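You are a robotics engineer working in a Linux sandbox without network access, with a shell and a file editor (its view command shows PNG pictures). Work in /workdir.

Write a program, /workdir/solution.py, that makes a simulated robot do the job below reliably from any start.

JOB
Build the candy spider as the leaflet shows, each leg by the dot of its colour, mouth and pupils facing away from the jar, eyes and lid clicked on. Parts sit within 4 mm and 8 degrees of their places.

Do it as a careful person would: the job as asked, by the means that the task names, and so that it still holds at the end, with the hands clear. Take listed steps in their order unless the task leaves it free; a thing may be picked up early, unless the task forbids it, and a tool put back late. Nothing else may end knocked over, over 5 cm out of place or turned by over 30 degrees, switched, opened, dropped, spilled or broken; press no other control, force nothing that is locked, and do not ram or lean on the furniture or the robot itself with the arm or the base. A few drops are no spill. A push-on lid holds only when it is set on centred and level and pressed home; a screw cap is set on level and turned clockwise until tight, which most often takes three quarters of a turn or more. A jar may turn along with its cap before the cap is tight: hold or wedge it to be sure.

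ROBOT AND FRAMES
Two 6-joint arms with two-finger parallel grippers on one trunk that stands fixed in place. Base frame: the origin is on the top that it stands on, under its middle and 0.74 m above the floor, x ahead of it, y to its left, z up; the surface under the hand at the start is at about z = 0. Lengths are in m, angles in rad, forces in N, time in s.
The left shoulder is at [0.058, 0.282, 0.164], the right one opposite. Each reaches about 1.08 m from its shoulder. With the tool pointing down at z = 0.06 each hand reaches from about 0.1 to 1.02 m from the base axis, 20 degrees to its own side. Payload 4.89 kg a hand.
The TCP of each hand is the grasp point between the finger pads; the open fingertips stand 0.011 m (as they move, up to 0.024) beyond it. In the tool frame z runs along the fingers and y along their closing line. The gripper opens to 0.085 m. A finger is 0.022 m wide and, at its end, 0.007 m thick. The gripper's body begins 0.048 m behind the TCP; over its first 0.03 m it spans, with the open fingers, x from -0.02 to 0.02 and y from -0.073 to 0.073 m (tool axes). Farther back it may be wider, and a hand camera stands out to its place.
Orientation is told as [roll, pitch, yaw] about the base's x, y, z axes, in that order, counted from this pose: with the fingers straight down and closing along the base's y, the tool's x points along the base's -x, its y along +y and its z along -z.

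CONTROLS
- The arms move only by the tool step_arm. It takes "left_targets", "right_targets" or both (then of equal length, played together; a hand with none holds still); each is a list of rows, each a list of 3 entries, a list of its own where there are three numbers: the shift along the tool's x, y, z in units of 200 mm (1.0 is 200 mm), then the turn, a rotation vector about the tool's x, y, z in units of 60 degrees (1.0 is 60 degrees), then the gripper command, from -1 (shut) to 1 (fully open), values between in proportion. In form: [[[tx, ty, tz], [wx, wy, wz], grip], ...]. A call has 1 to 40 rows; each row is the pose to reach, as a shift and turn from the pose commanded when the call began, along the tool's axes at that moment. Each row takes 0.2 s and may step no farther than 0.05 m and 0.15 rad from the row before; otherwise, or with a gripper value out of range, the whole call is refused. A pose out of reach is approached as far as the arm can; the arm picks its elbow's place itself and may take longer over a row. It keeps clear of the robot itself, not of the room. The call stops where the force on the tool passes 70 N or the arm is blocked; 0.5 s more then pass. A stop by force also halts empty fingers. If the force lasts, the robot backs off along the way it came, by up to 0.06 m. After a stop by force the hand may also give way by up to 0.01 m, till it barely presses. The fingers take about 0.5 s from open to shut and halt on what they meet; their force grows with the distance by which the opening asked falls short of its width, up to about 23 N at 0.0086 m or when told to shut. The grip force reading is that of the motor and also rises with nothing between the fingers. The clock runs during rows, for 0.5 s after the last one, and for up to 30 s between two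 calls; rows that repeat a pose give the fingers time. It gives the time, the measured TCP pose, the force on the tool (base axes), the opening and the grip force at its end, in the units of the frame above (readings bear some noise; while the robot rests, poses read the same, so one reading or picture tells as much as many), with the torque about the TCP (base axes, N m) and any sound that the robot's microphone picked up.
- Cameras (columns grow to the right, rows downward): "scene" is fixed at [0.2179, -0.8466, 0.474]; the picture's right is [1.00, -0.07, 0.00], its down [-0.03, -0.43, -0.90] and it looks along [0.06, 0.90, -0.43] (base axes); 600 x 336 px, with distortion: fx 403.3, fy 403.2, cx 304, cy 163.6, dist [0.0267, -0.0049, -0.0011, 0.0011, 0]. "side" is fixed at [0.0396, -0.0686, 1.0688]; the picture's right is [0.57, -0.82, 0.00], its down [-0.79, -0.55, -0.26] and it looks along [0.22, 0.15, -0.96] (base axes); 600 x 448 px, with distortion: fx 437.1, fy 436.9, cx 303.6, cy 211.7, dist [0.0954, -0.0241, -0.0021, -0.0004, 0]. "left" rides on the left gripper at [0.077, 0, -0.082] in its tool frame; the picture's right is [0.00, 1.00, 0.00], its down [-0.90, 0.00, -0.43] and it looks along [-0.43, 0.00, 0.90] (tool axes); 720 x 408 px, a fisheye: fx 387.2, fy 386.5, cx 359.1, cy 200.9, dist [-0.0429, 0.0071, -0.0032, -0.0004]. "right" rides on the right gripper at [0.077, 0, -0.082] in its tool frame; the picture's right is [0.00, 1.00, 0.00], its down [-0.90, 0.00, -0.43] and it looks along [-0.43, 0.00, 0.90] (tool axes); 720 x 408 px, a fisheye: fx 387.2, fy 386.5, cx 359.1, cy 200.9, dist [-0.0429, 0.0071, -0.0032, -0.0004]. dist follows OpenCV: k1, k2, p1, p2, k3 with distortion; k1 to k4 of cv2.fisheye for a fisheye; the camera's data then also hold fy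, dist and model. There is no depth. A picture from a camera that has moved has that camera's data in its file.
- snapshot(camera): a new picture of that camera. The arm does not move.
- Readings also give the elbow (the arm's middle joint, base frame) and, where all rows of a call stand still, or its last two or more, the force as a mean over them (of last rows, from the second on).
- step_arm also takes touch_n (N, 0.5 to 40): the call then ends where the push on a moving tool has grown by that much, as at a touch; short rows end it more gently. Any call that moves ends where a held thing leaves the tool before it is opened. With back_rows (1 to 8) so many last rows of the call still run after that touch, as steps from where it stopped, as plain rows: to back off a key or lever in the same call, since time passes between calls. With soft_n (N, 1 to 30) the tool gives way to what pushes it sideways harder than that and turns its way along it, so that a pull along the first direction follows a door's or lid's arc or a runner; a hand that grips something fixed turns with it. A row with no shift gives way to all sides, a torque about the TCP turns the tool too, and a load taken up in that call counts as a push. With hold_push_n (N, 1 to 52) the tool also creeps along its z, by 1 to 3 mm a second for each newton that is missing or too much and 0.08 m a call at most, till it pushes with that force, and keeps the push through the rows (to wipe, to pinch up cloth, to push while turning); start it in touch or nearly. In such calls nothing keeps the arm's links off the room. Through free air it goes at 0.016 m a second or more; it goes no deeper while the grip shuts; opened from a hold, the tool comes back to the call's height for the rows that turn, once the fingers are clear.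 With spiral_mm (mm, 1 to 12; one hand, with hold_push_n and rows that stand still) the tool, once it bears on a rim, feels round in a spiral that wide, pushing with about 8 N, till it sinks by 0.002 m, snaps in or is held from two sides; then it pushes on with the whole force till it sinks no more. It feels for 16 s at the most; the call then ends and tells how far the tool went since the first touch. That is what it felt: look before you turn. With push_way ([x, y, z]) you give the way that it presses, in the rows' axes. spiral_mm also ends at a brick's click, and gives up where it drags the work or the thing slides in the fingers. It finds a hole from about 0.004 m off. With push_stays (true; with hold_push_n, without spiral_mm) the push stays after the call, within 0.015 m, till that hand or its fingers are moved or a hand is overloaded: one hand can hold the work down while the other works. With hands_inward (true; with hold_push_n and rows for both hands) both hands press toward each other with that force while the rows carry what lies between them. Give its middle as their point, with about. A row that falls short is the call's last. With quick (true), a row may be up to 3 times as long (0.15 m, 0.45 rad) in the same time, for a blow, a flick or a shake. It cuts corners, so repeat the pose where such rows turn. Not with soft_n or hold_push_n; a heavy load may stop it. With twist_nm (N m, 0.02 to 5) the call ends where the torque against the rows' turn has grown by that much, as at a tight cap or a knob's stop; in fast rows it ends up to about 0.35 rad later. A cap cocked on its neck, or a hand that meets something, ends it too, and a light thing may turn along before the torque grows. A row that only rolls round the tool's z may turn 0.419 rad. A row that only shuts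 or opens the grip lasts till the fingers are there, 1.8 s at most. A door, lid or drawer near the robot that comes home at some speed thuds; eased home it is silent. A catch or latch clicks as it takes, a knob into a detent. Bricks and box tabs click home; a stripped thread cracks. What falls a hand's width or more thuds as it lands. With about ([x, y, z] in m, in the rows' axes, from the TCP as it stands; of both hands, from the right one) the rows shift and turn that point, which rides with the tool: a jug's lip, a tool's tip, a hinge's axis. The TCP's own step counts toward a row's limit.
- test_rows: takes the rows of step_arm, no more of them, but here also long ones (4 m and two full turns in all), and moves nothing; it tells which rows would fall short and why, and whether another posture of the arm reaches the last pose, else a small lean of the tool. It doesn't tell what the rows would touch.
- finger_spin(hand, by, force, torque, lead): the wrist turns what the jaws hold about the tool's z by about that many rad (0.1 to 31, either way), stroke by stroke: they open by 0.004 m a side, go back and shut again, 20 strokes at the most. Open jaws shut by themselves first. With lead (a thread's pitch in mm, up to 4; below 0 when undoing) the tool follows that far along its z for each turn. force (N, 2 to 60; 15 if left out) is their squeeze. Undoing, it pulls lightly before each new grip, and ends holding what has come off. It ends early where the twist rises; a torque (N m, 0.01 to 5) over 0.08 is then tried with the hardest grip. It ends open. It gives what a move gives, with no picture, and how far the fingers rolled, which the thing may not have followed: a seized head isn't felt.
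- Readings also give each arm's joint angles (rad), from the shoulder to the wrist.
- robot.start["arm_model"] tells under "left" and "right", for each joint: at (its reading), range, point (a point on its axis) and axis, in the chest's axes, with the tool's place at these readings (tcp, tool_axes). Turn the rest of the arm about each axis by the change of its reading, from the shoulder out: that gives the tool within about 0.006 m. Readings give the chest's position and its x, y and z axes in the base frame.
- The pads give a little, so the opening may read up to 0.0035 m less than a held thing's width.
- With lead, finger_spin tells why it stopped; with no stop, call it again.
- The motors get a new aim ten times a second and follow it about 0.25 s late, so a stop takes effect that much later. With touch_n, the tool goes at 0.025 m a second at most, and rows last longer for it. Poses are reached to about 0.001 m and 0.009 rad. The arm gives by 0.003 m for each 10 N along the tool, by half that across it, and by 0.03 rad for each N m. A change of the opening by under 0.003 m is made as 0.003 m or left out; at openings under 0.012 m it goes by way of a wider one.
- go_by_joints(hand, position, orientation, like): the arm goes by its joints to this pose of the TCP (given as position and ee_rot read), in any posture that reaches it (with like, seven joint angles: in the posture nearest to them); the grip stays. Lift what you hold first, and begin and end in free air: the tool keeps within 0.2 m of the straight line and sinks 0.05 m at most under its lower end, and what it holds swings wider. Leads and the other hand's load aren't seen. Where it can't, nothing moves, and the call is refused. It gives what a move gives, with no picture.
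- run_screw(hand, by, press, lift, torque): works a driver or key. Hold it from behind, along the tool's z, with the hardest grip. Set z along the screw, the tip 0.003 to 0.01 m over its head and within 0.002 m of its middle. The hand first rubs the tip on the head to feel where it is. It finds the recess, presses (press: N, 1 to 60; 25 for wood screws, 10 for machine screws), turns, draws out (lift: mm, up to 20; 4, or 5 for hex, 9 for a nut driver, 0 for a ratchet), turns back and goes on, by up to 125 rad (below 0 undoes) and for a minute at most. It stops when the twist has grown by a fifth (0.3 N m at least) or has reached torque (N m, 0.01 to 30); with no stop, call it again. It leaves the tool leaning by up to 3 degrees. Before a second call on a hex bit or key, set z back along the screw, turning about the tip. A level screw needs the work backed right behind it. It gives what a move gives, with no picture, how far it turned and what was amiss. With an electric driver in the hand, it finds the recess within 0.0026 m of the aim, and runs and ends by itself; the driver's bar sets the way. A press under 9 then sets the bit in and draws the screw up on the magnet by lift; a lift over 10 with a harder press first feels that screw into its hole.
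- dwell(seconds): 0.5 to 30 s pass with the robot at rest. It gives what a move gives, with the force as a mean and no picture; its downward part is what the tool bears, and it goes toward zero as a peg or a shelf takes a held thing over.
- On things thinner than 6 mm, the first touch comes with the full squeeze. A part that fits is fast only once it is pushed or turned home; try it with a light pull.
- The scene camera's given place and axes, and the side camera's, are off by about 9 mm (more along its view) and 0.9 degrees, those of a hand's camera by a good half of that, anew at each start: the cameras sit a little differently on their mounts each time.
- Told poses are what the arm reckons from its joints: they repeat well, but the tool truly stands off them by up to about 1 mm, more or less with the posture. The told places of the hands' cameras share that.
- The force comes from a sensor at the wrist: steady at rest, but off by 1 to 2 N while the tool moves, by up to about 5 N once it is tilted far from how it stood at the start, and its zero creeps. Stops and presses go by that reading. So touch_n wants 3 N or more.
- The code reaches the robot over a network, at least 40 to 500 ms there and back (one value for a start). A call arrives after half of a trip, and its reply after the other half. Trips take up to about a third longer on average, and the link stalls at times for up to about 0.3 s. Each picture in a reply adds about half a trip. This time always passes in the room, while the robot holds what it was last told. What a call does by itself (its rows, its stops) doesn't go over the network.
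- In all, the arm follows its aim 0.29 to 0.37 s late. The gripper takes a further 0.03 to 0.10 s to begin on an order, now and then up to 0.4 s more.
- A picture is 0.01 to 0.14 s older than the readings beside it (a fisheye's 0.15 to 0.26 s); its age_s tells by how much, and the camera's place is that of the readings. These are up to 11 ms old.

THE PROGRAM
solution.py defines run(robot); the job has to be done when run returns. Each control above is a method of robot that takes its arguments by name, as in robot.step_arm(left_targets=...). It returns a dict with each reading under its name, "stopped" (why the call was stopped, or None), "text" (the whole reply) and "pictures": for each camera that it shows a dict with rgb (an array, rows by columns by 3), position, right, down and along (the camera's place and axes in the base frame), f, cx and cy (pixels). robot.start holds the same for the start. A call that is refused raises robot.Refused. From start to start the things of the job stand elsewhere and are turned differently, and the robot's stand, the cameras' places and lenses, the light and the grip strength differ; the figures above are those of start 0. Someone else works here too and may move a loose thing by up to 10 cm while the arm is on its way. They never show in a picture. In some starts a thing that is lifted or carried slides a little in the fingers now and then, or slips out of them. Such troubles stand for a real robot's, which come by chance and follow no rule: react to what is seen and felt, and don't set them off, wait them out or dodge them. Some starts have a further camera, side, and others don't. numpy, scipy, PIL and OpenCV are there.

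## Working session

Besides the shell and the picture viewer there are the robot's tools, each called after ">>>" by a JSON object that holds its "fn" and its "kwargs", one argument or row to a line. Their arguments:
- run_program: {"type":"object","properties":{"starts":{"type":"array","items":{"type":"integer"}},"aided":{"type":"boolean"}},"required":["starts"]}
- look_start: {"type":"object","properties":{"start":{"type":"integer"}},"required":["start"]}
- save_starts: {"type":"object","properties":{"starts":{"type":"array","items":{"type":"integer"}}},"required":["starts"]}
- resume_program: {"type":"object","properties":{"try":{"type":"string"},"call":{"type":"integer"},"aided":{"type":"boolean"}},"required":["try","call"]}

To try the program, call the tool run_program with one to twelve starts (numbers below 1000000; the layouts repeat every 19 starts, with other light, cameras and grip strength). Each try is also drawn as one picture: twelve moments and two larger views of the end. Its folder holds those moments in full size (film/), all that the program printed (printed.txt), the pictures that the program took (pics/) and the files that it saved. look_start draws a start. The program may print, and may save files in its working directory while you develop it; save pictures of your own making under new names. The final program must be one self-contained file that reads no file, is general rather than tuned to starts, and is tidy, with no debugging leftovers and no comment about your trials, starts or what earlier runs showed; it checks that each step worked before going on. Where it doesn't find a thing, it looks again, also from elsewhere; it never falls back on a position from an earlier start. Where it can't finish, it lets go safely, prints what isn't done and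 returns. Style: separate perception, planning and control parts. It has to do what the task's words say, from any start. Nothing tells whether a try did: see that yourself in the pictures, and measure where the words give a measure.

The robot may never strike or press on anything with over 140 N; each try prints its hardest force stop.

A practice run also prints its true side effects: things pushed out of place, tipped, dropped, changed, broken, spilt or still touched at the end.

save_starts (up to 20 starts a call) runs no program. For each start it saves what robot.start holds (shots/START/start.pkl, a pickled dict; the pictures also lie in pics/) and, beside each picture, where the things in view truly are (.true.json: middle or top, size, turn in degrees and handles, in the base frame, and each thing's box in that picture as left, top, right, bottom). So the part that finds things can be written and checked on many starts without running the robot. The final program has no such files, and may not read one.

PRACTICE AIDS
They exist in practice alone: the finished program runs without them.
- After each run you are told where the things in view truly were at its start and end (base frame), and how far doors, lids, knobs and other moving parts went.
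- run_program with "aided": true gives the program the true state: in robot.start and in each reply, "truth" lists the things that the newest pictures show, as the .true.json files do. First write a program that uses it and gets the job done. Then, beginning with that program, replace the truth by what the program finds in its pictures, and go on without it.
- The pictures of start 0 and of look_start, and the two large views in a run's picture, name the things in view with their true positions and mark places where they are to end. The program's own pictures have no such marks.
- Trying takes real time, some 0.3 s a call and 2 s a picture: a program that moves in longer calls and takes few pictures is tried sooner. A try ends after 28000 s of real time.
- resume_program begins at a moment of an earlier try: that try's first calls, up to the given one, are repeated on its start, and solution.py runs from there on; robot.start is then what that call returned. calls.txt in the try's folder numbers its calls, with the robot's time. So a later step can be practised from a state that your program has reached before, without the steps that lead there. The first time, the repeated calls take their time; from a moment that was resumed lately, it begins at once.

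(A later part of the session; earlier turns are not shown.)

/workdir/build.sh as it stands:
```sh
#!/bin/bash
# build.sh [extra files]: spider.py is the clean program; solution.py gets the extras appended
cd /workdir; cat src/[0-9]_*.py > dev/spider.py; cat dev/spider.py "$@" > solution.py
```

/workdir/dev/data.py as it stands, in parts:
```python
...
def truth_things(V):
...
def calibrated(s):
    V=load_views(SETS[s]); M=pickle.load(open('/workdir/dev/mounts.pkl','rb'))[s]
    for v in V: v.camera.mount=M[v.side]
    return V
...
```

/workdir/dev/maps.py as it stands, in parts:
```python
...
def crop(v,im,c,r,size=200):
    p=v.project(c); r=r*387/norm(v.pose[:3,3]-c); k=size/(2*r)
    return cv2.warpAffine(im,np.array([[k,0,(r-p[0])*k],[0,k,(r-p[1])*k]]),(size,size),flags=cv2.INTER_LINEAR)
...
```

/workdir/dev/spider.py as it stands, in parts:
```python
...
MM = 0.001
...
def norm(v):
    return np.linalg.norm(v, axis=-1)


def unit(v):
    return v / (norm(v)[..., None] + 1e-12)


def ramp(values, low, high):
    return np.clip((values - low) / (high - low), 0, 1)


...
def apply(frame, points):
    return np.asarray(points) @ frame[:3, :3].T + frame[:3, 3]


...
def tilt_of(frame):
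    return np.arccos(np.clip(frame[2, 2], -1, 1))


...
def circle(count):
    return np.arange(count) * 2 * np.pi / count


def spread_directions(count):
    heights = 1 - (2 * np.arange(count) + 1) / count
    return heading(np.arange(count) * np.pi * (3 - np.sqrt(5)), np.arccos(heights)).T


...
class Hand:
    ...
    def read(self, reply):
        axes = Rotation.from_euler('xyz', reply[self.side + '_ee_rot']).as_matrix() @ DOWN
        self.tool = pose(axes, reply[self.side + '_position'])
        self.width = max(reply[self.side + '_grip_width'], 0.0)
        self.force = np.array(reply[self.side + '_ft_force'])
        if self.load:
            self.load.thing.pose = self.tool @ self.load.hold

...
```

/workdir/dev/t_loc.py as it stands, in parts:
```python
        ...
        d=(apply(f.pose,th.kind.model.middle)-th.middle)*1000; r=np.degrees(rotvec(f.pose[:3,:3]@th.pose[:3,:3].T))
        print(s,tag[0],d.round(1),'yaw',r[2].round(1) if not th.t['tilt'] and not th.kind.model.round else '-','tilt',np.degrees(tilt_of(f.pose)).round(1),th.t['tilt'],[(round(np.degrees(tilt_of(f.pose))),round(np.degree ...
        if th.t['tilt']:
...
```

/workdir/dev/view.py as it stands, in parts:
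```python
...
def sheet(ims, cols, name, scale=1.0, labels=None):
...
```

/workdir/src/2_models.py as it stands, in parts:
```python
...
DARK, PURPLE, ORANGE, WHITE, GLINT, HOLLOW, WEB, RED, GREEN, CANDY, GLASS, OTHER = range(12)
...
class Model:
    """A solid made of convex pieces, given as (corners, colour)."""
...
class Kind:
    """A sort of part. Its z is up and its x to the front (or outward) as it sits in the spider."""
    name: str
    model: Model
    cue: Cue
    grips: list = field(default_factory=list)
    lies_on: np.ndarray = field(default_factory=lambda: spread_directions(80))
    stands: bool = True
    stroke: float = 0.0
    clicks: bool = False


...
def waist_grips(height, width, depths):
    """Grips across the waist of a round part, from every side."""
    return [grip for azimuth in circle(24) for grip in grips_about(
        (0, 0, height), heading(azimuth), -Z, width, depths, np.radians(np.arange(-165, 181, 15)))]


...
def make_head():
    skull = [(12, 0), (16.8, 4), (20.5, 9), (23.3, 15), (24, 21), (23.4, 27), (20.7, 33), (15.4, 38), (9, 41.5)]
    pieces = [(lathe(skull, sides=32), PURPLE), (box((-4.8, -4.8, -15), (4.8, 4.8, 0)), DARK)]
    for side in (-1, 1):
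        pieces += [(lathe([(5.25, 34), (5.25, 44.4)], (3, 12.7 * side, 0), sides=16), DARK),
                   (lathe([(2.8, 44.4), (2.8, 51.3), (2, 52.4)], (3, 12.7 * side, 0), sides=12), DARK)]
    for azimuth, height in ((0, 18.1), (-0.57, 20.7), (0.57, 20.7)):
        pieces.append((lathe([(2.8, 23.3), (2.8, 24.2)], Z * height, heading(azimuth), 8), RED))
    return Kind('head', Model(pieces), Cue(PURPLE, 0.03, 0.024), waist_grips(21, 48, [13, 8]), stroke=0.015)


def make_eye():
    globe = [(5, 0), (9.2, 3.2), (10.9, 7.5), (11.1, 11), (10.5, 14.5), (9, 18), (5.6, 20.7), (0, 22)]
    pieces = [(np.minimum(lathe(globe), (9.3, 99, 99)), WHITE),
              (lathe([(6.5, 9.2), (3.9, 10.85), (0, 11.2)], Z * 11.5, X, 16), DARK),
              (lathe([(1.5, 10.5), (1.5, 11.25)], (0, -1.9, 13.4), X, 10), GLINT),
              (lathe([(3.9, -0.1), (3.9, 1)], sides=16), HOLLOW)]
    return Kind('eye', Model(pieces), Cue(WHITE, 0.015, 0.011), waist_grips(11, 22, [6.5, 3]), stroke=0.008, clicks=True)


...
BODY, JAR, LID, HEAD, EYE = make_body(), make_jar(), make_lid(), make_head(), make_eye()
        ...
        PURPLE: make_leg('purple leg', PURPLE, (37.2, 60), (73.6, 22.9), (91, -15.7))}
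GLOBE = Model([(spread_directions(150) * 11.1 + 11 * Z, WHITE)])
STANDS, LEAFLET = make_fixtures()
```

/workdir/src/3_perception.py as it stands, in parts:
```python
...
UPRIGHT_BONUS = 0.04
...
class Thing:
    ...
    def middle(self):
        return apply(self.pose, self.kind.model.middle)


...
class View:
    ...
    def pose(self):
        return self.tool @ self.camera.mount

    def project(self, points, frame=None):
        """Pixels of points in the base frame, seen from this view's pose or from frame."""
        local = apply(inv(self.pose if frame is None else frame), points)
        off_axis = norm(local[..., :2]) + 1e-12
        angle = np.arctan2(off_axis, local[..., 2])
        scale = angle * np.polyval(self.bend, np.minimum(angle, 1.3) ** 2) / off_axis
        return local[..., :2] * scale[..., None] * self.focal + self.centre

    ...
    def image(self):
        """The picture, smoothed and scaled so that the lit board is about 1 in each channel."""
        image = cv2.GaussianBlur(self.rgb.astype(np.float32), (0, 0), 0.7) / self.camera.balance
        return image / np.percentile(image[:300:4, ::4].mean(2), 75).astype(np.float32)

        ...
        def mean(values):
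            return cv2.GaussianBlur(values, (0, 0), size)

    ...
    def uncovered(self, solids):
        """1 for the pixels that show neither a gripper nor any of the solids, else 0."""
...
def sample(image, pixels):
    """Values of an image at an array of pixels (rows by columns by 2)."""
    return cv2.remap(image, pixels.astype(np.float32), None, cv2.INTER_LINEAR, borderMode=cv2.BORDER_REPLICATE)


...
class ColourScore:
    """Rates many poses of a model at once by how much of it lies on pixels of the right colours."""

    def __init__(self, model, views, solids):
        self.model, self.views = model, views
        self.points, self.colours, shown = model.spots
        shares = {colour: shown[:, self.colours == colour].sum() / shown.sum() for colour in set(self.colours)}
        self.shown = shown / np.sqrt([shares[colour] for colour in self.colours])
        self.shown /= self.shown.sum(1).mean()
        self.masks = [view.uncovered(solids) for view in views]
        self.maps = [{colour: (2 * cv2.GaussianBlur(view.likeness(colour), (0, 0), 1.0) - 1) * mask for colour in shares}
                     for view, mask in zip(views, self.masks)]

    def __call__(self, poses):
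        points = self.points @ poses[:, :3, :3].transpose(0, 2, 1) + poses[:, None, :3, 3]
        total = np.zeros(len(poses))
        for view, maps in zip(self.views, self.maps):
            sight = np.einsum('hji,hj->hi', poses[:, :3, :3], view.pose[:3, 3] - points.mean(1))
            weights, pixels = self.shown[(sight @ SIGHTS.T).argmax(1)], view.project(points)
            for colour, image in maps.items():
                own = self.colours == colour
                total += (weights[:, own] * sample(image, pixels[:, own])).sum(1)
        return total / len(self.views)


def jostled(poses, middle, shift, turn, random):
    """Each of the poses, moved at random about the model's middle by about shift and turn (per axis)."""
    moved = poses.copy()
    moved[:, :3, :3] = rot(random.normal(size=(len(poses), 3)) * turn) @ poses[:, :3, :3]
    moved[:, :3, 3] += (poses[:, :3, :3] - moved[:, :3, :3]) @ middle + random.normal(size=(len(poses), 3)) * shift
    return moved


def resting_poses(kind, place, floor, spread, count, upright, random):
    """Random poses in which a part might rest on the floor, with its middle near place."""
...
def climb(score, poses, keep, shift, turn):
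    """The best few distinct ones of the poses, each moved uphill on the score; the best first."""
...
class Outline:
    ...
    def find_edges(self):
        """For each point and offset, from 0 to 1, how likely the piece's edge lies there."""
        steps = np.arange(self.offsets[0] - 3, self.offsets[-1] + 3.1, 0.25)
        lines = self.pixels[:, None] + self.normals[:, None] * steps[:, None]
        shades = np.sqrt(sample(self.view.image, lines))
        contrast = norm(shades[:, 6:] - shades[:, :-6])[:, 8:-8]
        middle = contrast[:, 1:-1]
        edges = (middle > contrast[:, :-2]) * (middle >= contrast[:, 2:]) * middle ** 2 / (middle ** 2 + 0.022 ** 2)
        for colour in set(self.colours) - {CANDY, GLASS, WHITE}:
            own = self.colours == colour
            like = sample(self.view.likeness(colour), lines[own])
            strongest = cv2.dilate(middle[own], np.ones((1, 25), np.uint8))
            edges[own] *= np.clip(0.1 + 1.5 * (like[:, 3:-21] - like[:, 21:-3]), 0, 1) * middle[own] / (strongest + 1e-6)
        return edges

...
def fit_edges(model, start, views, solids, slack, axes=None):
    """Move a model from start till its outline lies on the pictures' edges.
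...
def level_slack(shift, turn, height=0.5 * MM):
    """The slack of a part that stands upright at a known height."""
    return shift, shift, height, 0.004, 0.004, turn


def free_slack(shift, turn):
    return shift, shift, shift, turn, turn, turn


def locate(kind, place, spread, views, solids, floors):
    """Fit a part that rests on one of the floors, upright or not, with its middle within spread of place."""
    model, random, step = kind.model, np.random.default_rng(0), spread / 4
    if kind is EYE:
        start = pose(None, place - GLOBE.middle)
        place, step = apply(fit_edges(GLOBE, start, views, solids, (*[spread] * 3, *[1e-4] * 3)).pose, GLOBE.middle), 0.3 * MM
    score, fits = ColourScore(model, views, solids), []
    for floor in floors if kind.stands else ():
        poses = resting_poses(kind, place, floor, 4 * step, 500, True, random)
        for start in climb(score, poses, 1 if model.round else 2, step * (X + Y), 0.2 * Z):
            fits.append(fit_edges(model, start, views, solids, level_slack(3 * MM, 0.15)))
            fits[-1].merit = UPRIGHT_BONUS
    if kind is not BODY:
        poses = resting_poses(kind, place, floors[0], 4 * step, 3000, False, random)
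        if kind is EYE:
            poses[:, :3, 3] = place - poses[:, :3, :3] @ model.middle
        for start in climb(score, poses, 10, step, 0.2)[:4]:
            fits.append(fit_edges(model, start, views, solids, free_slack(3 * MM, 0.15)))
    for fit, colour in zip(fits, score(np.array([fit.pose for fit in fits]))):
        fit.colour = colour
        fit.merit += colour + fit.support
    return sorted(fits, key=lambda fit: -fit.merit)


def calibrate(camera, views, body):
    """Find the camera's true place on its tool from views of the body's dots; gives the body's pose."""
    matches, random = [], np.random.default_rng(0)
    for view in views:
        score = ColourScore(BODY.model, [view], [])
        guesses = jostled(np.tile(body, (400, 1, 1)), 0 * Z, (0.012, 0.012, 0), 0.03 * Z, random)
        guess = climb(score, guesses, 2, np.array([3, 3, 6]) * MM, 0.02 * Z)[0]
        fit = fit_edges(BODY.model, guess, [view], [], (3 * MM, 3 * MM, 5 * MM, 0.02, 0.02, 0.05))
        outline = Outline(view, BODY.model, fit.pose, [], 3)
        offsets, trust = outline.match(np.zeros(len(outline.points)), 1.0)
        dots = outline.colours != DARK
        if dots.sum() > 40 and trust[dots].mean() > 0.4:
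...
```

```bash
cd /workdir && python - <<'E'
p='src/3_perception.py'; s=open(p).read()
s=s.replace('''def jostled(''','''class ShadeScore:
    """Rates poses of an eye by how much of its light and dark the pupil, the glint and the hole explain."""

    MARKS = ((unit(np.array([11, 0, 0.5])), 0.61, -1.5), (unit(np.array([11, -1.9, 2.4])), 0.14, 1.3), (-Z, 0.34, -0.6))

    def __init__(self, middle, views, solids):
        self.model, self.patches = EYE.model, []
        for view in views:
            normals = spread_directions(1500)
            normals = normals[normals @ unit(view.pose[:3, 3] - middle) > 0.35]
            pixels = view.project(middle + 0.011 * normals)[None]
            free = sample(view.uncovered(solids), pixels)[0] > 0.9
            normals, shade = normals[free], np.log(sample(view.image.mean(2), pixels)[0, free] + 0.05)
            smooth = np.linalg.qr(np.column_stack([np.ones(len(normals)), normals]))[0]
            self.patches.append((normals, shade - smooth @ (smooth.T @ shade), smooth))

    def __call__(self, poses):
        gain, total = np.zeros(len(poses)), 1.0
        for normals, shade, smooth in self.patches:
            marks = sum(depth * ramp(poses[:, :3, :3] @ way @ normals.T, np.cos(size + 0.05), np.cos(size - 0.05))
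                        for way, size, depth in self.MARKS)
            marks -= marks @ smooth @ smooth.T
            gain += 2 * marks @ shade - (marks ** 2).sum(1)
            total += shade @ shade
        return gain / total


def jostled(''')
a=s.index("def locate("); b=s.index("def calibrate(")
s=s[:a]+'''def locate(kind, place, spread, views, solids, floors):
    """Fit a part that rests on one of the floors, upright or not, with its middle within spread of place."""
    model, random, slack, fits = kind.model, np.random.default_rng(0), 6 * MM, []
    if kind is EYE:
        globe = fit_edges(GLOBE, pose(None, place - GLOBE.middle), views, solids, (spread, spread, spread, MM, MM, MM))
        place, spread, slack = apply(globe.pose, GLOBE.middle), 0.0, 1.5 * MM
        score = ShadeScore(place, views, solids)
    else:
        score = ColourScore(model, views, solids)

    def rate(start, slack, bonus=0.0):
        fit = fit_edges(model, start, views, solids, slack)
        fit.colour = score(fit.pose[None])[0]
        fit.merit = fit.support + 0.5 * fit.colour + bonus
        if bonus or not kind.stands or tilt_of(fit.pose) > kind.wobble:
            fits.append(fit)
            fits.sort(key=lambda fit: -fit.merit)

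    for floor in floors if kind.stands else ():
        poses = resting_poses(kind, place, floor, spread, 500, True, random)
        for start in climb(score, poses, 1 if model.round else 2, spread / 4 * (X + Y), 0.2 * Z):
            rate(start, level_slack(slack, 0.15), UPRIGHT_BONUS)
    if kind is not BODY:
        poses = resting_poses(kind, place, floors[0], spread, 3000, False, random)
        if kind is EYE:
            poses[:, :3, 3] = place - poses[:, :3, :3] @ model.middle
        for start in climb(score, poses, 10, spread / 4, 0.2)[:4]:
            rate(start, free_slack(slack, 0.15))
    for _ in range(8):
        if tilt_of(fits[0].pose) > kind.wobble and kind is not EYE:
            rate(jostled(fits[0].pose[None], model.middle, MM, 0.1, random)[0], free_slack(4 * MM, 0.15))
    return fits


'''+s[b:]
s=s.replace('''        for colour in set(self.colours) - {CANDY, GLASS, WHITE}:
            own = self.colours == colour
''','''        sweet = np.isin(self.colours, (CANDY, GLASS))
        if sweet.any():
            beyond = cv2.dilate(np.pad(middle[sweet], ((0, 0), (0, 12)))[:, 12:], np.ones((1, 41), np.uint8), anchor=(0, 0))
            edges[sweet] *= np.minimum(1.5 * middle[sweet] ** 2 / (middle[sweet] ** 2 + beyond ** 2 + 1e-9), 1)
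        for colour in set(self.colours) - {CANDY, GLASS, WHITE}:
            own = self.colours == colour
''')
open(p,'w').write(s)
p='src/2_models.py'; s=open(p).read()
s=s.replace("    stroke: float = 0.0\n","    wobble: float = 0.06\n    stroke: float = 0.0\n")
s=s.replace("waist_grips(21, 48, [13, 8]), ","waist_grips(21, 48, [13, 8]), wobble=0.5, ").replace("waist_grips(11, 22, [6.5, 3]), ","waist_grips(11, 22, [6.5, 3]), wobble=0.5, ")
s=s.replace("globe = [(5, 0), (9.2, 3.2)","globe = [(6, 0), (9.2, 3.2)")
open(p,'w').write(s)
E
sed -i 's/for f in F\]/for f in F[:5]]/' dev/t_loc.py
./build.sh; (./py dev/t_loc.py eye > /tmp/o.txt 2>&1 & ./py dev/t_loc.py jar > /tmp/p.txt 2>&1; wait); cat /tmp/o.txt; sort -k2,2 -s /tmp/p.txt
```

```text
11 eye [ 0.  -0.1  0. ] yaw 0.6 tilt 0.0 0 [(0, 0, 0.66, 0.15), (0, 0, 0.65, 0.15), (106, 175, 0.58, 0.33), (106, 175, 0.57, 0.33), (105, 166, 0.57, 0.33)] 1.2
11 eye [ 0.  -0.4  0.1] yaw -1.0 tilt 0.0 0 [(0, 0, 0.63, 0.75), (0, 0, 0.63, 0.75), (76, 77, 0.48, 0.49)] 1.2
14 eye [-0.5 -0.   0. ] yaw - tilt 169.4 168 [(169, 0, 0.57, 0.24), (44, 134, 0.54, 0.22), (43, 136, 0.54, 0.22), (42, 137, 0.54, 0.22), (0, 170, 0.49, -0.61)] 1.5
14 eye [-0.2 -0.   0. ] yaw -1.9 tilt 0.0 0 [(0, 0, 0.6, 0.73), (0, 0, 0.59, 0.72), (67, 68, 0.55, 0.52), (57, 57, 0.51, 0.57)] 1.6
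4 eye [ 0.  -0.1  0.1] yaw 0.5 tilt 0.1 0 [(0, 0, 0.62, 0.84), (0, 0, 0.61, 0.84), (30, 30, 0.57, 0.8)] 1.2
4 eye [ 0.3 -0.4  0. ] yaw -1.6 tilt 0.0 0 [(0, 0, 0.53, 0.49), (0, 0, 0.52, 0.48), (46, 46, 0.48, 0.5)] 1.3
0 eye [ 0.1 -0.2  0.1] yaw 0.9 tilt 0.1 0 [(0, 0, 0.61, 0.76), (0, 0, 0.61, 0.76), (76, 76, 0.51, 0.54)] 1.0
0 eye [0.1 0.1 0.1] yaw -0.1 tilt 0.0 0 [(0, 0, 0.61, 0.64), (0, 0, 0.6, 0.64), (72, 72, 0.5, 0.36)] 1.0
12 eye [-0.2  0.1 -0. ] yaw 1.8 tilt 0.1 0 [(0, 0, 0.64, 0.63), (0, 0, 0.63, 0.63), (86, 87, 0.54, 0.4)] 0.9
12 eye [-0.3  0.2  0.2] yaw 0.4 tilt 0.1 0 [(0, 0, 0.63, 0.82), (121, 122, 0.45, 0.48), (0, 110, 0.55, -0.49)] 0.9
13 eye [ 0.2 -0.7 -0.5] yaw -0.1 tilt 0.1 0 [(0, 0, 0.58, 0.69), (0, 0, 0.58, 0.69), (35, 35, 0.51, 0.65), (76, 76, 0.52, 0.5)] 1.4
13 eye [ 0.4  0.2 -0.8] yaw - tilt 86.8 77 [(87, 0, 0.52, 0.52), (87, 0, 0.51, 0.52), (80, 29, 0.46, 0.46), (88, 22, 0.49, 0.38), (0, 91, 0.43, -0.13)] 1.1
15 eye [-0.1  0.3  0.3] yaw -0.5 tilt 0.1 0 [(0, 0, 0.61, 0.67), (0, 0, 0.6, 0.68)] 1.1
15 eye [-0.4  0.3  0.3] yaw -1.9 tilt 0.1 0 [(0, 0, 0.57, 0.35), (0, 0, 0.57, 0.35), (83, 83, 0.46, 0.35), (86, 86, 0.44, 0.37)] 1.3
16 eye [-0.1 -0.4 -0.1] yaw 0.3 tilt 0.0 0 [(0, 0, 0.54, 0.7), (0, 0, 0.54, 0.7), (31, 31, 0.49, 0.54), (110, 110, 0.41, 0.3), (0, 5, 0.24, 0.51)] 1.5
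16 eye [ 0.  -0.7  0.1] yaw -1.2 tilt 0.1 0 [(0, 0, 0.56, 0.83), (0, 0, 0.56, 0.83), (76, 77, 0.51, 0.63)] 1.8
3 eye [-0.4 -0.2  0.2] yaw -2.0 tilt 0.1 0 [(0, 0, 0.57, 0.5), (0, 0, 0.57, 0.5), (69, 69, 0.51, 0.35), (75, 75, 0.48, 0.27)] 1.5
3 eye [-0.4 -0.1 -0.1] yaw -0.8 tilt 0.1 0 [(0, 0, 0.54, 0.67), (0, 0, 0.54, 0.66), (72, 72, 0.41, 0.63), (109, 110, 0.42, 0.55)] 1.0
5 eye [-0.2  0.2 -0.7] yaw -0.3 tilt 0.0 0 [(0, 0, 0.57, 0.69), (0, 0, 0.57, 0.69), (33, 33, 0.47, 0.51)] 0.8
5 eye [-0.  -0.4 -0.3] yaw 1.0 tilt 0.1 0 [(0, 0, 0.54, 0.51), (0, 0, 0.54, 0.51), (52, 52, 0.5, 0.36), (76, 76, 0.47, 0.27), (0, 1, 0.28, 0.5)] 1.1
8 eye [-0.1  0.1  0.1] yaw -5.0 tilt 0.0 0 [(0, 0, 0.53, 0.6), (0, 0, 0.53, 0.6), (36, 36, 0.48, 0.51), (0, 0, 0.35, 0.6), (0, 0, 0.33, 0.59)] 1.0
8 eye [0.2 0.6 0.4] yaw - tilt 82.0 77 [(82, 0, 0.51, 0.4), (78, 7, 0.52, 0.26), (114, 137, 0.48, 0.2), (42, 49, 0.48, 0.13), (0, 105, 0.42, -0.28)] 1.7
9 eye [ 0.1  0.3 -0.1] yaw 0.2 tilt 0.1 0 [(0, 0, 0.61, 0.64), (0, 0, 0.61, 0.64), (35, 35, 0.54, 0.61), (38, 38, 0.51, 0.51)] 0.9
9 eye [0.3 0.5 0.1] yaw 1.0 tilt 0.0 0 [(0, 0, 0.62, 0.81), (57, 57, 0.51, 0.64), (0, 115, 0.54, -0.41)] 1.1
11 jar [ 0.4 -0.7 -0.6] yaw - tilt 71.4 73 [(71, 0, 0.51, 0.63), (71, 10, 0.5, 0.65), (70, 5, 0.43, 0.63), (70, 8, 0.42, 0.65), (71, 47, 0.41, 0.63)] 3.0
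14 jar [-0.1  0.2  0.2] yaw - tilt 0.1 0 [(0, 0, 0.52, 0.56), (4, 68, 0.48, 0.55), (5, 152, 0.46, 0.57), (6, 154, 0.45, 0.57), (6, 28, 0.45, 0.55)] 2.5
4 jar [ 0.7 -0.2  0.4] yaw - tilt 0.2 0 [(0, 0, 0.57, 0.4), (28, 40, 0.25, 0.46), (54, 147, 0.29, 0.39), (41, 131, 0.23, 0.4)] 2.8
0 jar [-0.2  0.3 -0.1] yaw - tilt 0.2 0 [(0, 0, 0.55, 0.48), (4, 51, 0.48, 0.5), (12, 65, 0.35, 0.49), (17, 60, 0.34, 0.49), (72, 131, 0.26, 0.56)] 2.8
12 jar [0.5 0.3 0.1] yaw - tilt 0.1 0 [(0, 0, 0.5, 0.54), (9, 136, 0.39, 0.51), (14, 113, 0.37, 0.51), (57, 157, 0.3, 0.56), (65, 79, 0.3, 0.48)] 2.4
13 jar [0.2 0.1 0.1] yaw - tilt 0.2 0 [(0, 0, 0.54, 0.54), (16, 131, 0.36, 0.54), (32, 117, 0.29, 0.52), (28, 73, 0.28, 0.52), (66, 76, 0.24, 0.55)] 2.4
15 jar [0.  0.1 0.2] yaw - tilt 0.2 0 [(0, 0, 0.44, 0.58), (5, 33, 0.4, 0.55), (9, 127, 0.29, 0.59), (17, 168, 0.3, 0.57)] 2.1
16 jar [-0.6  0.6 -0.4] yaw - tilt 0.2 0 [(0, 0, 0.45, 0.51), (73, 134, 0.29, 0.66), (96, 116, 0.31, 0.61), (79, 120, 0.26, 0.64), (60, 126, 0.29, 0.59)] 2.2
3 jar [0.2 0.2 0.1] yaw - tilt 0.3 0 [(0, 0, 0.52, 0.57), (5, 97, 0.45, 0.56), (7, 101, 0.41, 0.54), (20, 64, 0.29, 0.52)] 2.6
5 jar [-0.   0.   0.2] yaw - tilt 0.1 0 [(0, 0, 0.56, 0.56), (5, 119, 0.49, 0.52), (22, 85, 0.34, 0.53), (64, 77, 0.28, 0.57)] 2.4
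8 jar [-0.1 -0.4 -0.1] yaw - tilt 0.2 0 [(0, 0, 0.58, 0.42), (7, 152, 0.39, 0.44), (28, 123, 0.3, 0.42), (11, 87, 0.28, 0.44), (58, 96, 0.26, 0.43)] 2.0
9 jar [0.2 0.  0.1] yaw - tilt 0.0 0 [(0, 0, 0.55, 0.57), (3, 178, 0.37, 0.56), (6, 124, 0.37, 0.53), (11, 27, 0.32, 0.59)] 1.9
```

```bash
cd /workdir && python - <<'E'
p='src/3_perception.py'; s=open(p).read()
s=s.replace("smooth = np.linalg.qr(np.column_stack([np.ones(len(normals)), normals]))[0]","smooth = np.linalg.qr(np.hstack([normals, normals ** 2, normals * np.roll(normals, 1, 1)]))[0]")
open(p,'w').write(s)
E
./build.sh; (./py dev/t_loc.py eye > /tmp/o.txt 2>&1 & ./py dev/t_loc.py "orange leg,purple leg" > /tmp/p.txt 2>&1; wait); cat /tmp/o.txt; sort -k2,2 -s /tmp/p.txt
```

```text
11 eye [ 0.3 -0.3 -1.6] yaw -88.4 tilt 107.0 0 [(107, 0, 0.56, 0.25), (106, 17, 0.57, 0.24), (106, 56, 0.55, 0.25), (0, 156, 0.65, -0.34), (53, 100, 0.49, 0.0)] 2.0
11 eye [ 0.  -0.4  0.1] yaw -0.8 tilt 0.0 0 [(0, 0, 0.63, 0.69), (49, 49, 0.57, 0.4), (83, 83, 0.46, 0.22), (0, 86, 0.51, -0.86)] 1.4
14 eye [-0.8 -0.2  1.1] yaw - tilt 32.6 168 [(33, 0, 0.55, 0.12), (29, 28, 0.56, 0.11), (168, 169, 0.54, 0.13), (41, 47, 0.5, 0.09), (0, 41, 0.5, -0.6)] 1.4
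14 eye [-0.2  0.   0. ] yaw -1.9 tilt 0.1 0 [(0, 0, 0.6, 0.58), (100, 173, 0.53, 0.24), (100, 160, 0.52, 0.24), (0, 96, 0.51, -0.86)] 1.7
4 eye [ 0.1 -0.1  0.1] yaw 0.5 tilt 0.1 0 [(0, 0, 0.61, 0.76), (38, 39, 0.55, 0.62), (46, 46, 0.55, 0.57), (116, 116, 0.48, 0.42), (0, 96, 0.49, -0.81)] 1.2
4 eye [ 0.3 -0.4 -0. ] yaw -1.7 tilt 0.0 0 [(0, 0, 0.52, 0.23), (102, 175, 0.48, 0.18), (127, 127, 0.36, 0.04), (0, 83, 0.46, -0.87)] 1.1
0 eye [ 0.1 -0.2  0.1] yaw 0.9 tilt 0.1 0 [(0, 0, 0.62, 0.65), (76, 77, 0.52, 0.28), (0, 97, 0.51, -0.94)] 1.3
0 eye [0.1 0.1 0.1] yaw -0.0 tilt 0.0 0 [(0, 0, 0.61, 0.55), (38, 38, 0.54, 0.24), (42, 42, 0.54, 0.24), (0, 106, 0.46, -1.21)] 1.2
12 eye [-0.2  0.1 -0. ] yaw 1.8 tilt 0.1 0 [(0, 0, 0.63, 0.46), (92, 170, 0.56, 0.01), (91, 174, 0.56, -0.02), (0, 104, 0.52, -0.89)] 1.2
12 eye [-0.3  0.2  0.2] yaw 0.6 tilt 0.1 0 [(0, 0, 0.62, 0.71), (103, 171, 0.48, 0.24), (99, 167, 0.48, 0.2), (112, 112, 0.43, 0.12), (0, 135, 0.61, -0.53)] 1.2
13 eye [ 0.1 -0.7 -0.5] yaw -0.1 tilt 0.1 0 [(0, 0, 0.58, 0.52), (81, 81, 0.52, 0.13), (100, 154, 0.46, 0.19), (0, 98, 0.5, -1.12)] 1.7
13 eye [ 0.6  0.  -1.4] yaw - tilt 92.2 77 [(92, 0, 0.52, 0.04), (94, 1, 0.52, 0.04), (95, 9, 0.51, 0.04), (157, 82, 0.41, 0.07), (0, 165, 0.41, -0.17)] 1.1
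15 eye [-0.1  0.3  0.2] yaw -0.5 tilt 0.1 0 [(0, 0, 0.61, 0.48), (78, 78, 0.55, 0.1), (95, 176, 0.53, 0.09), (0, 102, 0.49, -0.91)] 1.7
15 eye [-0.4  0.3  0.3] yaw -1.9 tilt 0.1 0 [(0, 0, 0.57, 0.04), (98, 176, 0.43, 0.11), (99, 161, 0.42, 0.11), (96, 171, 0.43, 0.07), (0, 84, 0.47, -0.5)] 1.4
16 eye [-0.  -0.4 -0.1] yaw 0.3 tilt 0.0 0 [(0, 0, 0.53, 0.61), (97, 172, 0.53, 0.12), (96, 161, 0.52, 0.11), (0, 4, 0.24, 0.39), (0, 104, 0.48, -0.8)] 1.5
16 eye [ 0.  -0.7  0.1] yaw -1.1 tilt 0.1 0 [(0, 0, 0.56, 0.73), (70, 71, 0.52, 0.44), (88, 89, 0.45, 0.34), (0, 104, 0.46, -0.67)] 1.1
3 eye [-0.4 -0.2  0.2] yaw -2.1 tilt 0.1 0 [(0, 0, 0.57, 0.41), (97, 151, 0.51, 0.21), (0, 103, 0.47, -1.05)] 1.0
3 eye [-0.4 -0.1 -0.1] yaw -0.8 tilt 0.1 0 [(0, 0, 0.55, 0.47), (84, 84, 0.43, 0.31), (114, 114, 0.41, 0.28), (0, 94, 0.47, -0.57)] 1.7
5 eye [-0.2  0.2 -0.6] yaw -0.4 tilt 0.0 0 [(0, 0, 0.57, 0.61), (98, 168, 0.48, 0.22), (128, 128, 0.42, 0.23), (0, 113, 0.46, -0.98)] 2.0
5 eye [-0.1 -0.4 -0.3] yaw 1.0 tilt 0.1 0 [(0, 0, 0.54, 0.36), (92, 159, 0.49, 0.06), (92, 161, 0.48, 0.07), (92, 165, 0.48, 0.04), (0, 0, 0.28, 0.36)] 1.6
8 eye [-0.1  0.1  0.1] yaw -5.0 tilt 0.0 0 [(0, 0, 0.53, 0.46), (104, 176, 0.5, 0.25), (103, 176, 0.5, 0.25), (0, 1, 0.34, 0.42), (0, 104, 0.44, -1.23)] 1.8
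8 eye [0.4 0.5 0.1] yaw - tilt 82.3 77 [(82, 0, 0.57, 0.08), (81, 33, 0.57, 0.07), (113, 103, 0.49, 0.13), (114, 94, 0.46, 0.13), (0, 174, 0.43, -0.44)] 2.1
9 eye [ 0.1  0.3 -0.1] yaw 0.2 tilt 0.1 0 [(0, 0, 0.61, 0.5), (32, 32, 0.57, 0.43), (96, 161, 0.49, 0.16), (0, 98, 0.48, -1.03)] 1.4
9 eye [0.3 0.6 0.1] yaw 1.0 tilt 0.0 0 [(0, 0, 0.61, 0.72), (47, 47, 0.53, 0.49), (116, 116, 0.46, 0.19), (0, 96, 0.54, -0.29)] 1.2
    sheet(ims,4,'loc_'+names[0],1,lab)
    ~~~~~^^^^^^^^^^^^^^^^^^^^^^^^^^^^^
  File "/workdir/dev/t_loc.py", line 18, in <module>
  File "/workdir/dev/view.py", line 9, in sheet
Traceback (most recent call last):
ValueError: max() iterable argument is empty
11 orange leg [  1.9  15.3 -31. ] yaw -20.8 tilt 60.2 0 [(60, 0, 0.08, -0.29), (54, 9, 0.09, -0.32), (64, 8, 0.07, -0.31), (62, 6, 0.08, -0.35), (33, 46, 0.09, -0.37)] 2.9
14 orange leg [  1.5  -6.8 -24.9] yaw 14.2 tilt 43.7 0 [(44, 0, 0.09, -0.31), (47, 4, 0.09, -0.31), (41, 11, 0.08, -0.3), (33, 16, 0.08, -0.31), (42, 5, 0.09, -0.35)] 2.0
4 orange leg [ -8.    6.1 -19.4] yaw -19.4 tilt 47.2 0 [(47, 0, 0.15, -0.26), (47, 3, 0.1, -0.19), (38, 10, 0.11, -0.21), (47, 6, 0.14, -0.3), (54, 9, 0.11, -0.26)] 1.5
0 orange leg [-13.8  -1.8 -32.4] yaw 81.9 tilt 54.1 0 [(54, 0, 0.08, -0.33), (51, 12, 0.07, -0.31), (60, 9, 0.08, -0.35), (52, 5, 0.07, -0.32), (54, 4, 0.08, -0.36)] 2.3
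12 orange leg [  0.2  -6.6 -23.6] yaw 177.5 tilt 17.9 0 [(18, 0, 0.23, -0.16), (14, 8, 0.19, -0.1), (20, 14, 0.17, -0.11), (19, 14, 0.16, -0.14), (10, 15, 0.16, -0.17)] 2.3
13 orange leg [ -0.1  -8.6 -41.7] yaw 177.3 tilt 11.9 0 [(12, 0, 0.12, -0.27), (12, 5, 0.17, -0.38), (11, 5, 0.17, -0.39), (5, 8, 0.16, -0.39), (8, 6, 0.16, -0.39)] 1.9
15 orange leg [-10.7   1.1 -25.3] yaw -14.6 tilt 49.3 0 [(49, 0, 0.09, -0.2), (44, 6, 0.1, -0.24), (46, 4, 0.1, -0.25), (49, 10, 0.11, -0.29), (45, 9, 0.08, -0.23)] 1.8
16 orange leg [ 17.8   4.  -27.4] yaw 118.4 tilt 54.0 0 [(54, 0, 0.12, -0.26), (55, 6, 0.09, -0.25), (53, 11, 0.09, -0.26), (48, 7, 0.07, -0.23), (46, 11, 0.08, -0.25)] 2.2
3 orange leg [-17.4  11.8 -29.6] yaw -13.4 tilt 79.4 0 [(79, 0, 0.11, -0.4), (78, 2, 0.11, -0.41), (78, 5, 0.11, -0.41), (80, 4, 0.12, -0.42), (72, 9, 0.11, -0.41)] 2.6
5 orange leg [  1.3  -4.1 -30.7] yaw 147.1 tilt 24.8 0 [(25, 0, 0.09, -0.31), (19, 6, 0.09, -0.32), (42, 144, 0.09, -0.32), (19, 13, 0.07, -0.28), (54, 160, 0.07, -0.28)] 1.3
8 orange leg [ -6.    6.  -34.1] yaw -4.1 tilt 161.2 0 [(161, 0, 0.08, -0.41), (155, 7, 0.06, -0.39), (150, 18, 0.06, -0.39), (120, 49, 0.07, -0.43), (52, 126, 0.06, -0.4)] 1.4
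9 orange leg [  3.5  14.9 -31.1] yaw -21.8 tilt 57.8 0 [(58, 0, 0.09, -0.33), (52, 8, 0.08, -0.34), (45, 44, 0.07, -0.35), (121, 109, 0.08, -0.37), (61, 4, 0.08, -0.39)] 1.3
11 purple leg [ 13.6   3.  -30.5] yaw 5.5 tilt 57.5 0 [(58, 0, 0.09, -0.32), (51, 10, 0.09, -0.36), (48, 9, 0.09, -0.36), (61, 12, 0.07, -0.37), (43, 55, 0.05, -0.33)] 1.7
14 purple leg [-18.5  -0.8 -29.2] yaw -104.4 tilt 63.1 0 [(63, 0, 0.08, -0.43), (66, 3, 0.07, -0.43), (67, 6, 0.07, -0.45), (56, 12, 0.09, -0.48), (69, 10, 0.09, -0.48)] 2.0
4 purple leg [ -4.8 -15.4 -23.4] yaw -162.2 tilt 35.6 0 [(36, 0, 0.12, -0.28), (37, 2, 0.12, -0.3), (51, 19, 0.09, -0.32), (53, 20, 0.09, -0.32), (55, 21, 0.09, -0.34)] 1.9
0 purple leg [ -4.6  -0.6 -28.3] yaw 159.6 tilt 34.7 0 [(35, 0, 0.09, -0.32), (23, 12, 0.07, -0.29), (39, 7, 0.08, -0.33), (39, 8, 0.09, -0.35), (37, 5, 0.08, -0.35)] 2.5
12 purple leg [  9.8   4.  -39.7] yaw 36.6 tilt 124.8 0 [(125, 0, 0.06, -0.37), (134, 9, 0.05, -0.38), (122, 8, 0.06, -0.43), (117, 12, 0.05, -0.42), (119, 10, 0.06, -0.44)] 2.5
13 purple leg [  7.1   4.6 -40.3] yaw 161.7 tilt 28.6 0 [(29, 0, 0.11, -0.2), (28, 1, 0.12, -0.22), (39, 13, 0.09, -0.25), (41, 13, 0.09, -0.27), (45, 19, 0.08, -0.31)] 1.6
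15 purple leg [ -0.9 -10.5 -38.2] yaw -48.0 tilt 43.8 0 [(44, 0, 0.08, -0.3), (44, 10, 0.06, -0.3), (38, 10, 0.06, -0.31), (40, 13, 0.06, -0.31), (139, 148, 0.08, -0.37)] 2.3
16 purple leg [  7.4   3.8 -17.4] yaw 17.2 tilt 80.6 0 [(81, 0, 0.08, -0.34), (86, 6, 0.08, -0.36), (76, 13, 0.08, -0.4), (71, 12, 0.07, -0.39), (62, 21, 0.07, -0.4)] 3.4
3 purple leg [ 12.3 -16.3 -39.9] yaw -55.4 tilt 90.8 0 [(91, 0, 0.06, -0.42), (61, 111, 0.07, -0.43), (83, 9, 0.08, -0.48), (89, 14, 0.06, -0.47), (88, 6, 0.07, -0.48)] 1.6
5 purple leg [  4.4  11.4 -43.3] yaw 60.9 tilt 128.5 0 [(128, 0, 0.1, -0.35), (137, 12, 0.09, -0.35), (133, 6, 0.09, -0.35), (129, 6, 0.09, -0.38), (128, 9, 0.08, -0.36)] 1.4
8 purple leg [ 16.    1.7 -31.6] yaw 0.3 tilt 58.0 0 [(58, 0, 0.08, -0.34), (52, 8, 0.08, -0.37), (47, 12, 0.08, -0.37), (106, 165, 0.08, -0.39), (50, 10, 0.07, -0.4)] 1.4
9 purple leg [  6.3 -19.6 -37.2] yaw 16.5 tilt 110.1 0 [(110, 0, 0.07, -0.28), (110, 3, 0.06, -0.28), (107, 8, 0.06, -0.31), (105, 7, 0.07, -0.33), (111, 6, 0.07, -0.32)] 1.5
```

```bash
cd /workdir && cat > /tmp/a.py <<'E'
from data import *; from maps import crop
ims=[];lab=[]
for s,n in ((11,0),(14,0),(13,1),(15,1),(8,1)):
    V=calibrated(s); T=truth_things(V)
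    tag=sorted({v.tag for v in V if isinstance(v.tag,tuple) and v.tag[0]=='eye'})[n]
    vs=[v for v in V if v.tag==tag]; th=min(T,key=lambda t:norm(t.middle-tag[1]))
    g=fit_edges(GLOBE,pose(None,th.middle-GLOBE.middle),vs,[],(.004,.004,.004,MM,MM,MM)); c=apply(g.pose,GLOBE.middle); print(s,(c-th.middle)*1000)
    for v in vs:
        L=np.log(v.image.mean(2)+0.05); print(np.percentile(crop(v,L,c,0.008,50),[1,10,50,90]).round(2),end=' ')
        ims+= [crop(v,v.rgb,c,0.013,190),crop(v,np.clip((L+2)*100,0,255).astype(np.uint8),c,0.013,190)]; lab+=[s,'']
        for im in ims[-2:]: cv2.circle(im,(95,95),80,(255,0,0),1)
    print()
sheet(ims,8,'ov',1,lab)
E
./py /tmp/a.py
```

```text
11 [-0.1235 -0.1836 -2.1462]
[-0.15  0.12  0.31  0.42] [-0.46 -0.3   0.07  0.41] [-0.33 -0.05  0.28  0.43] [-1.78 -1.68 -0.14  0.19] 
14 [-0.8294 -0.2855  1.7269]
[-1.19 -0.58  0.12  0.24] [-0.95 -0.45 -0.07  0.13] [-1.11 -0.42  0.02  0.22] [-0.9  -0.47  0.13  0.39] 
13 [ 0.2367 -0.2655 -1.3936]
[-1.58 -1.12  0.25  0.44] [-1.42 -1.23 -0.05  0.2 ] [-1.22 -0.42  0.08  0.42] [-1.67 -1.58  0.06  0.31] 
15 [-0.4476  0.1491  0.6073]
[-1.79 -1.28  0.26  0.38] [-0.32 -0.15  0.17  0.35] [-1.82 -1.05  0.12  0.48] [-0.08  0.2   0.4   0.49] 
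8 [ 0.3418 -0.0091  0.2593]
[-1.53 -1.34  0.16  0.43] [-0.33 -0.16  0.27  0.49] [-0.35 -0.09  0.26  0.48] [-1.63 -1.51  0.24  0.38] 
```

View /workdir/v/ov.png

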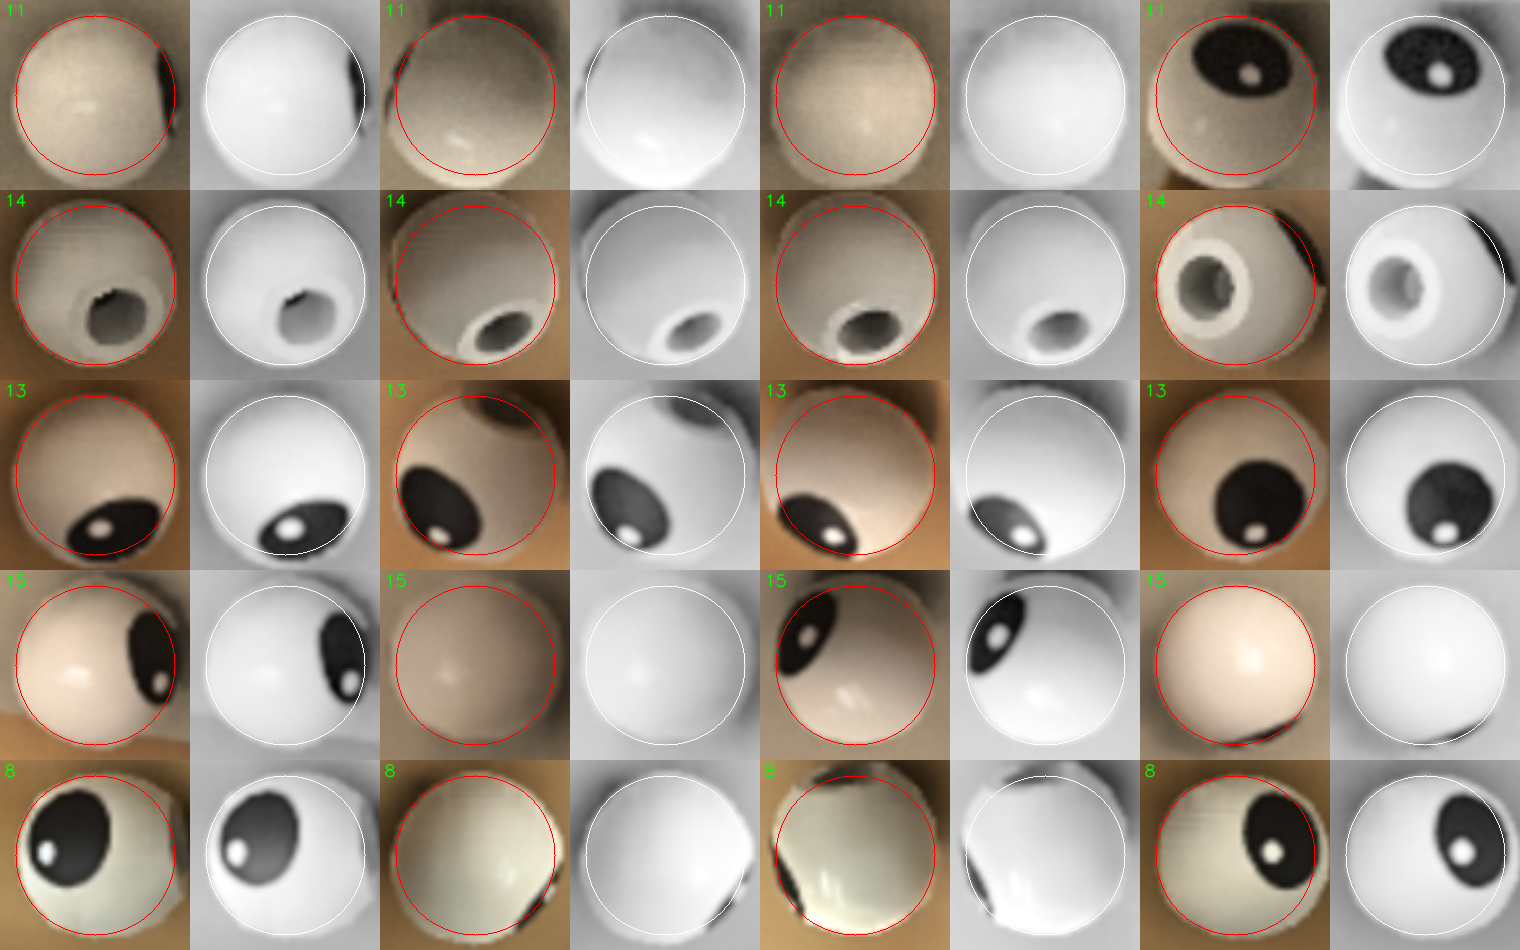

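```bash
cd /workdir && python - <<'E'
p='src/3_perception.py'; s=open(p).read()
a=s.index("    def __init__(self, middle, views, solids):"); b=s.index("def jostled(")
s=s[:a]+'''    def __init__(self, model, views, solids):
        self.model = model
        self.maps = [(view, view.uncovered(solids), np.log(view.image.mean(2) + 0.05)) for view in views]

    def __call__(self, poses):
        """The poses must share one middle."""
        middle, gain, total = apply(poses[0], self.model.middle), np.zeros(len(poses)), 1.0
        for view, mask, image in self.maps:
            normals = spread_directions(1500)
            normals = normals[normals @ unit(view.pose[:3, 3] - middle) > 0.35]
            pixels = view.project(middle + 0.011 * normals)[None]
            free = sample(mask, pixels)[0] > 0.9
            normals, shade = normals[free], sample(image, pixels)[0, free]
            marks = sum(depth * ramp(poses[:, :3, :3] @ way @ normals.T, np.cos(size + 0.05), np.cos(size - 0.05))
                        for way, size, depth in self.MARKS)
            smooth = np.linalg.qr(np.column_stack([np.ones(len(normals)), normals]))[0]
            shade, marks = shade - shade @ smooth @ smooth.T, marks - marks @ smooth @ smooth.T
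            gain += 2 * marks @ shade - (marks ** 2).sum(1)
            total += shade @ shade
        return gain / total


'''+s[b:]
s=s.replace('''        score = ShadeScore(place, views, solids)
    else:
        score = ColourScore(model, views, solids)
''','''    score = (ShadeScore if kind is EYE else ColourScore)(model, views, solids)
''')
open(p,'w').write(s)
p='src/2_models.py'; s=open(p).read()
s=s.replace("GLOBE = Model([(spread_directions(150) * 11.1 + 11 * Z, WHITE)])","GLOBE = Model([(spread_directions(150) * 11.6, WHITE)])")
open(p,'w').write(s)
p='src/3_perception.py'; s=open(p).read()
s=s.replace("pose(None, place - GLOBE.middle)","pose(None, place)").replace("apply(globe.pose, GLOBE.middle)","globe.pose[:3, 3]")
open(p,'w').write(s)
E
./build.sh; ./py dev/t_loc.py eye
```

```text
11 eye [ 0.  -0.1 -0. ] yaw 0.4 tilt 0.0 0 [(0, 0, 0.66, 0.7), (0, 0, 0.66, 0.7), (56, 56, 0.55, 0.65), (48, 49, 0.54, 0.64)] 0.7
11 eye [ 0.  -0.4  0.1] yaw -0.9 tilt 0.0 0 [(0, 0, 0.63, 0.75), (0, 0, 0.63, 0.74), (31, 31, 0.57, 0.64), (66, 66, 0.51, 0.57), (78, 78, 0.51, 0.47)] 0.8
14 eye [-0.5 -0.   0. ] yaw - tilt 169.3 168 [(169, 0, 0.56, 0.26), (169, 1, 0.56, 0.25), (45, 135, 0.53, 0.2), (47, 130, 0.49, 0.2), (0, 169, 0.48, -0.68)] 0.8
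14 eye [-0.2  0.   0. ] yaw -1.9 tilt 0.1 0 [(0, 0, 0.6, 0.75), (0, 0, 0.6, 0.75), (30, 30, 0.58, 0.73), (72, 72, 0.55, 0.58)] 0.7
4 eye [ 0.1 -0.1  0. ] yaw 0.4 tilt 0.1 0 [(0, 0, 0.61, 0.84), (0, 0, 0.61, 0.84), (43, 43, 0.56, 0.74)] 0.6
4 eye [ 0.3 -0.4  0. ] yaw -1.4 tilt 0.0 0 [(0, 0, 0.53, 0.78), (0, 0, 0.52, 0.78), (41, 41, 0.49, 0.7)] 0.7
0 eye [ 0.1 -0.2  0.1] yaw 1.0 tilt 0.1 0 [(0, 0, 0.61, 0.81), (0, 0, 0.61, 0.81), (66, 66, 0.56, 0.58), (77, 77, 0.52, 0.59)] 0.8
0 eye [0.1 0.1 0.1] yaw 0.1 tilt 0.0 0 [(0, 0, 0.6, 0.6), (0, 0, 0.6, 0.6), (32, 32, 0.55, 0.62), (77, 77, 0.53, 0.39)] 0.7
12 eye [-0.2  0.1 -0.1] yaw 1.6 tilt 0.1 0 [(0, 0, 0.64, 0.69), (0, 0, 0.64, 0.7), (53, 53, 0.54, 0.64), (87, 87, 0.53, 0.52)] 0.7
12 eye [-0.3  0.2  0.2] yaw 0.5 tilt 0.1 0 [(0, 0, 0.64, 0.76), (34, 34, 0.54, 0.69), (121, 121, 0.44, 0.43), (0, 163, 0.6, -0.46)] 0.7
13 eye [ 0.2 -0.7 -0.5] yaw -0.1 tilt 0.1 0 [(0, 0, 0.58, 0.64), (0, 0, 0.57, 0.64), (53, 53, 0.5, 0.54), (79, 79, 0.51, 0.47)] 0.7
13 eye [ 0.4  0.2 -0.8] yaw - tilt 86.3 77 [(86, 0, 0.52, 0.78), (86, 0, 0.52, 0.77), (77, 41, 0.43, 0.61), (96, 50, 0.42, 0.55), (0, 148, 0.41, -0.19)] 0.8
15 eye [-0.1  0.2  0.2] yaw -0.4 tilt 0.1 0 [(0, 0, 0.61, 0.64), (0, 0, 0.61, 0.64), (80, 80, 0.54, 0.46)] 0.7
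15 eye [-0.4  0.3  0.3] yaw -2.0 tilt 0.1 0 [(0, 0, 0.56, 0.76), (108, 173, 0.4, 0.25), (107, 165, 0.38, 0.26), (109, 166, 0.39, 0.24), (109, 179, 0.39, 0.23)] 0.7
16 eye [-0.  -0.4 -0. ] yaw 0.3 tilt 0.0 0 [(0, 0, 0.54, 0.67), (78, 78, 0.49, 0.43), (70, 70, 0.44, 0.45), (0, 129, 0.48, -0.88), (0, 3, 0.23, -0.44)] 0.8
16 eye [ 0.  -0.7  0. ] yaw -1.3 tilt 0.1 0 [(0, 0, 0.56, 0.81), (0, 0, 0.55, 0.81), (72, 72, 0.52, 0.71)] 0.7
3 eye [-0.3 -0.2  0.2] yaw -2.0 tilt 0.1 0 [(0, 0, 0.57, 0.63), (0, 0, 0.57, 0.63), (35, 35, 0.55, 0.65), (81, 82, 0.49, 0.39)] 0.7
3 eye [-0.4 -0.1 -0.1] yaw -0.9 tilt 0.1 0 [(0, 0, 0.55, 0.86), (0, 0, 0.54, 0.86), (36, 36, 0.54, 0.75), (35, 35, 0.53, 0.75), (47, 47, 0.48, 0.69)] 0.6
5 eye [-0.2  0.2 -0.6] yaw -0.2 tilt 0.0 0 [(0, 0, 0.57, 0.65), (61, 61, 0.44, 0.42), (0, 138, 0.44, -0.95)] 0.6
5 eye [-0.  -0.4 -0.3] yaw 1.0 tilt 0.1 0 [(0, 0, 0.54, 0.53), (0, 0, 0.54, 0.53), (35, 35, 0.49, 0.42), (91, 164, 0.49, 0.2), (0, 3, 0.29, -0.88)] 0.8
8 eye [-0.2  0.1  0.1] yaw -5.1 tilt 0.0 0 [(0, 0, 0.54, 0.53), (0, 0, 0.53, 0.52), (104, 173, 0.5, 0.22), (0, 7, 0.34, -0.59), (0, 7, 0.34, -0.62)] 0.7
8 eye [0.2 0.7 0.5] yaw - tilt 77.0 77 [(77, 0, 0.51, 0.72), (78, 1, 0.51, 0.69), (63, 20, 0.46, 0.69), (32, 82, 0.5, 0.56), (0, 100, 0.42, -0.31)] 0.7
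9 eye [ 0.1  0.3 -0.1] yaw 0.2 tilt 0.1 0 [(0, 0, 0.61, 0.63), (0, 0, 0.61, 0.62), (29, 29, 0.58, 0.66), (76, 76, 0.53, 0.51)] 0.6
9 eye [0.3 0.5 0.1] yaw 0.8 tilt 0.0 0 [(0, 0, 0.62, 0.79), (53, 53, 0.53, 0.66), (79, 79, 0.45, 0.6), (0, 112, 0.55, -0.43)] 0.5
```

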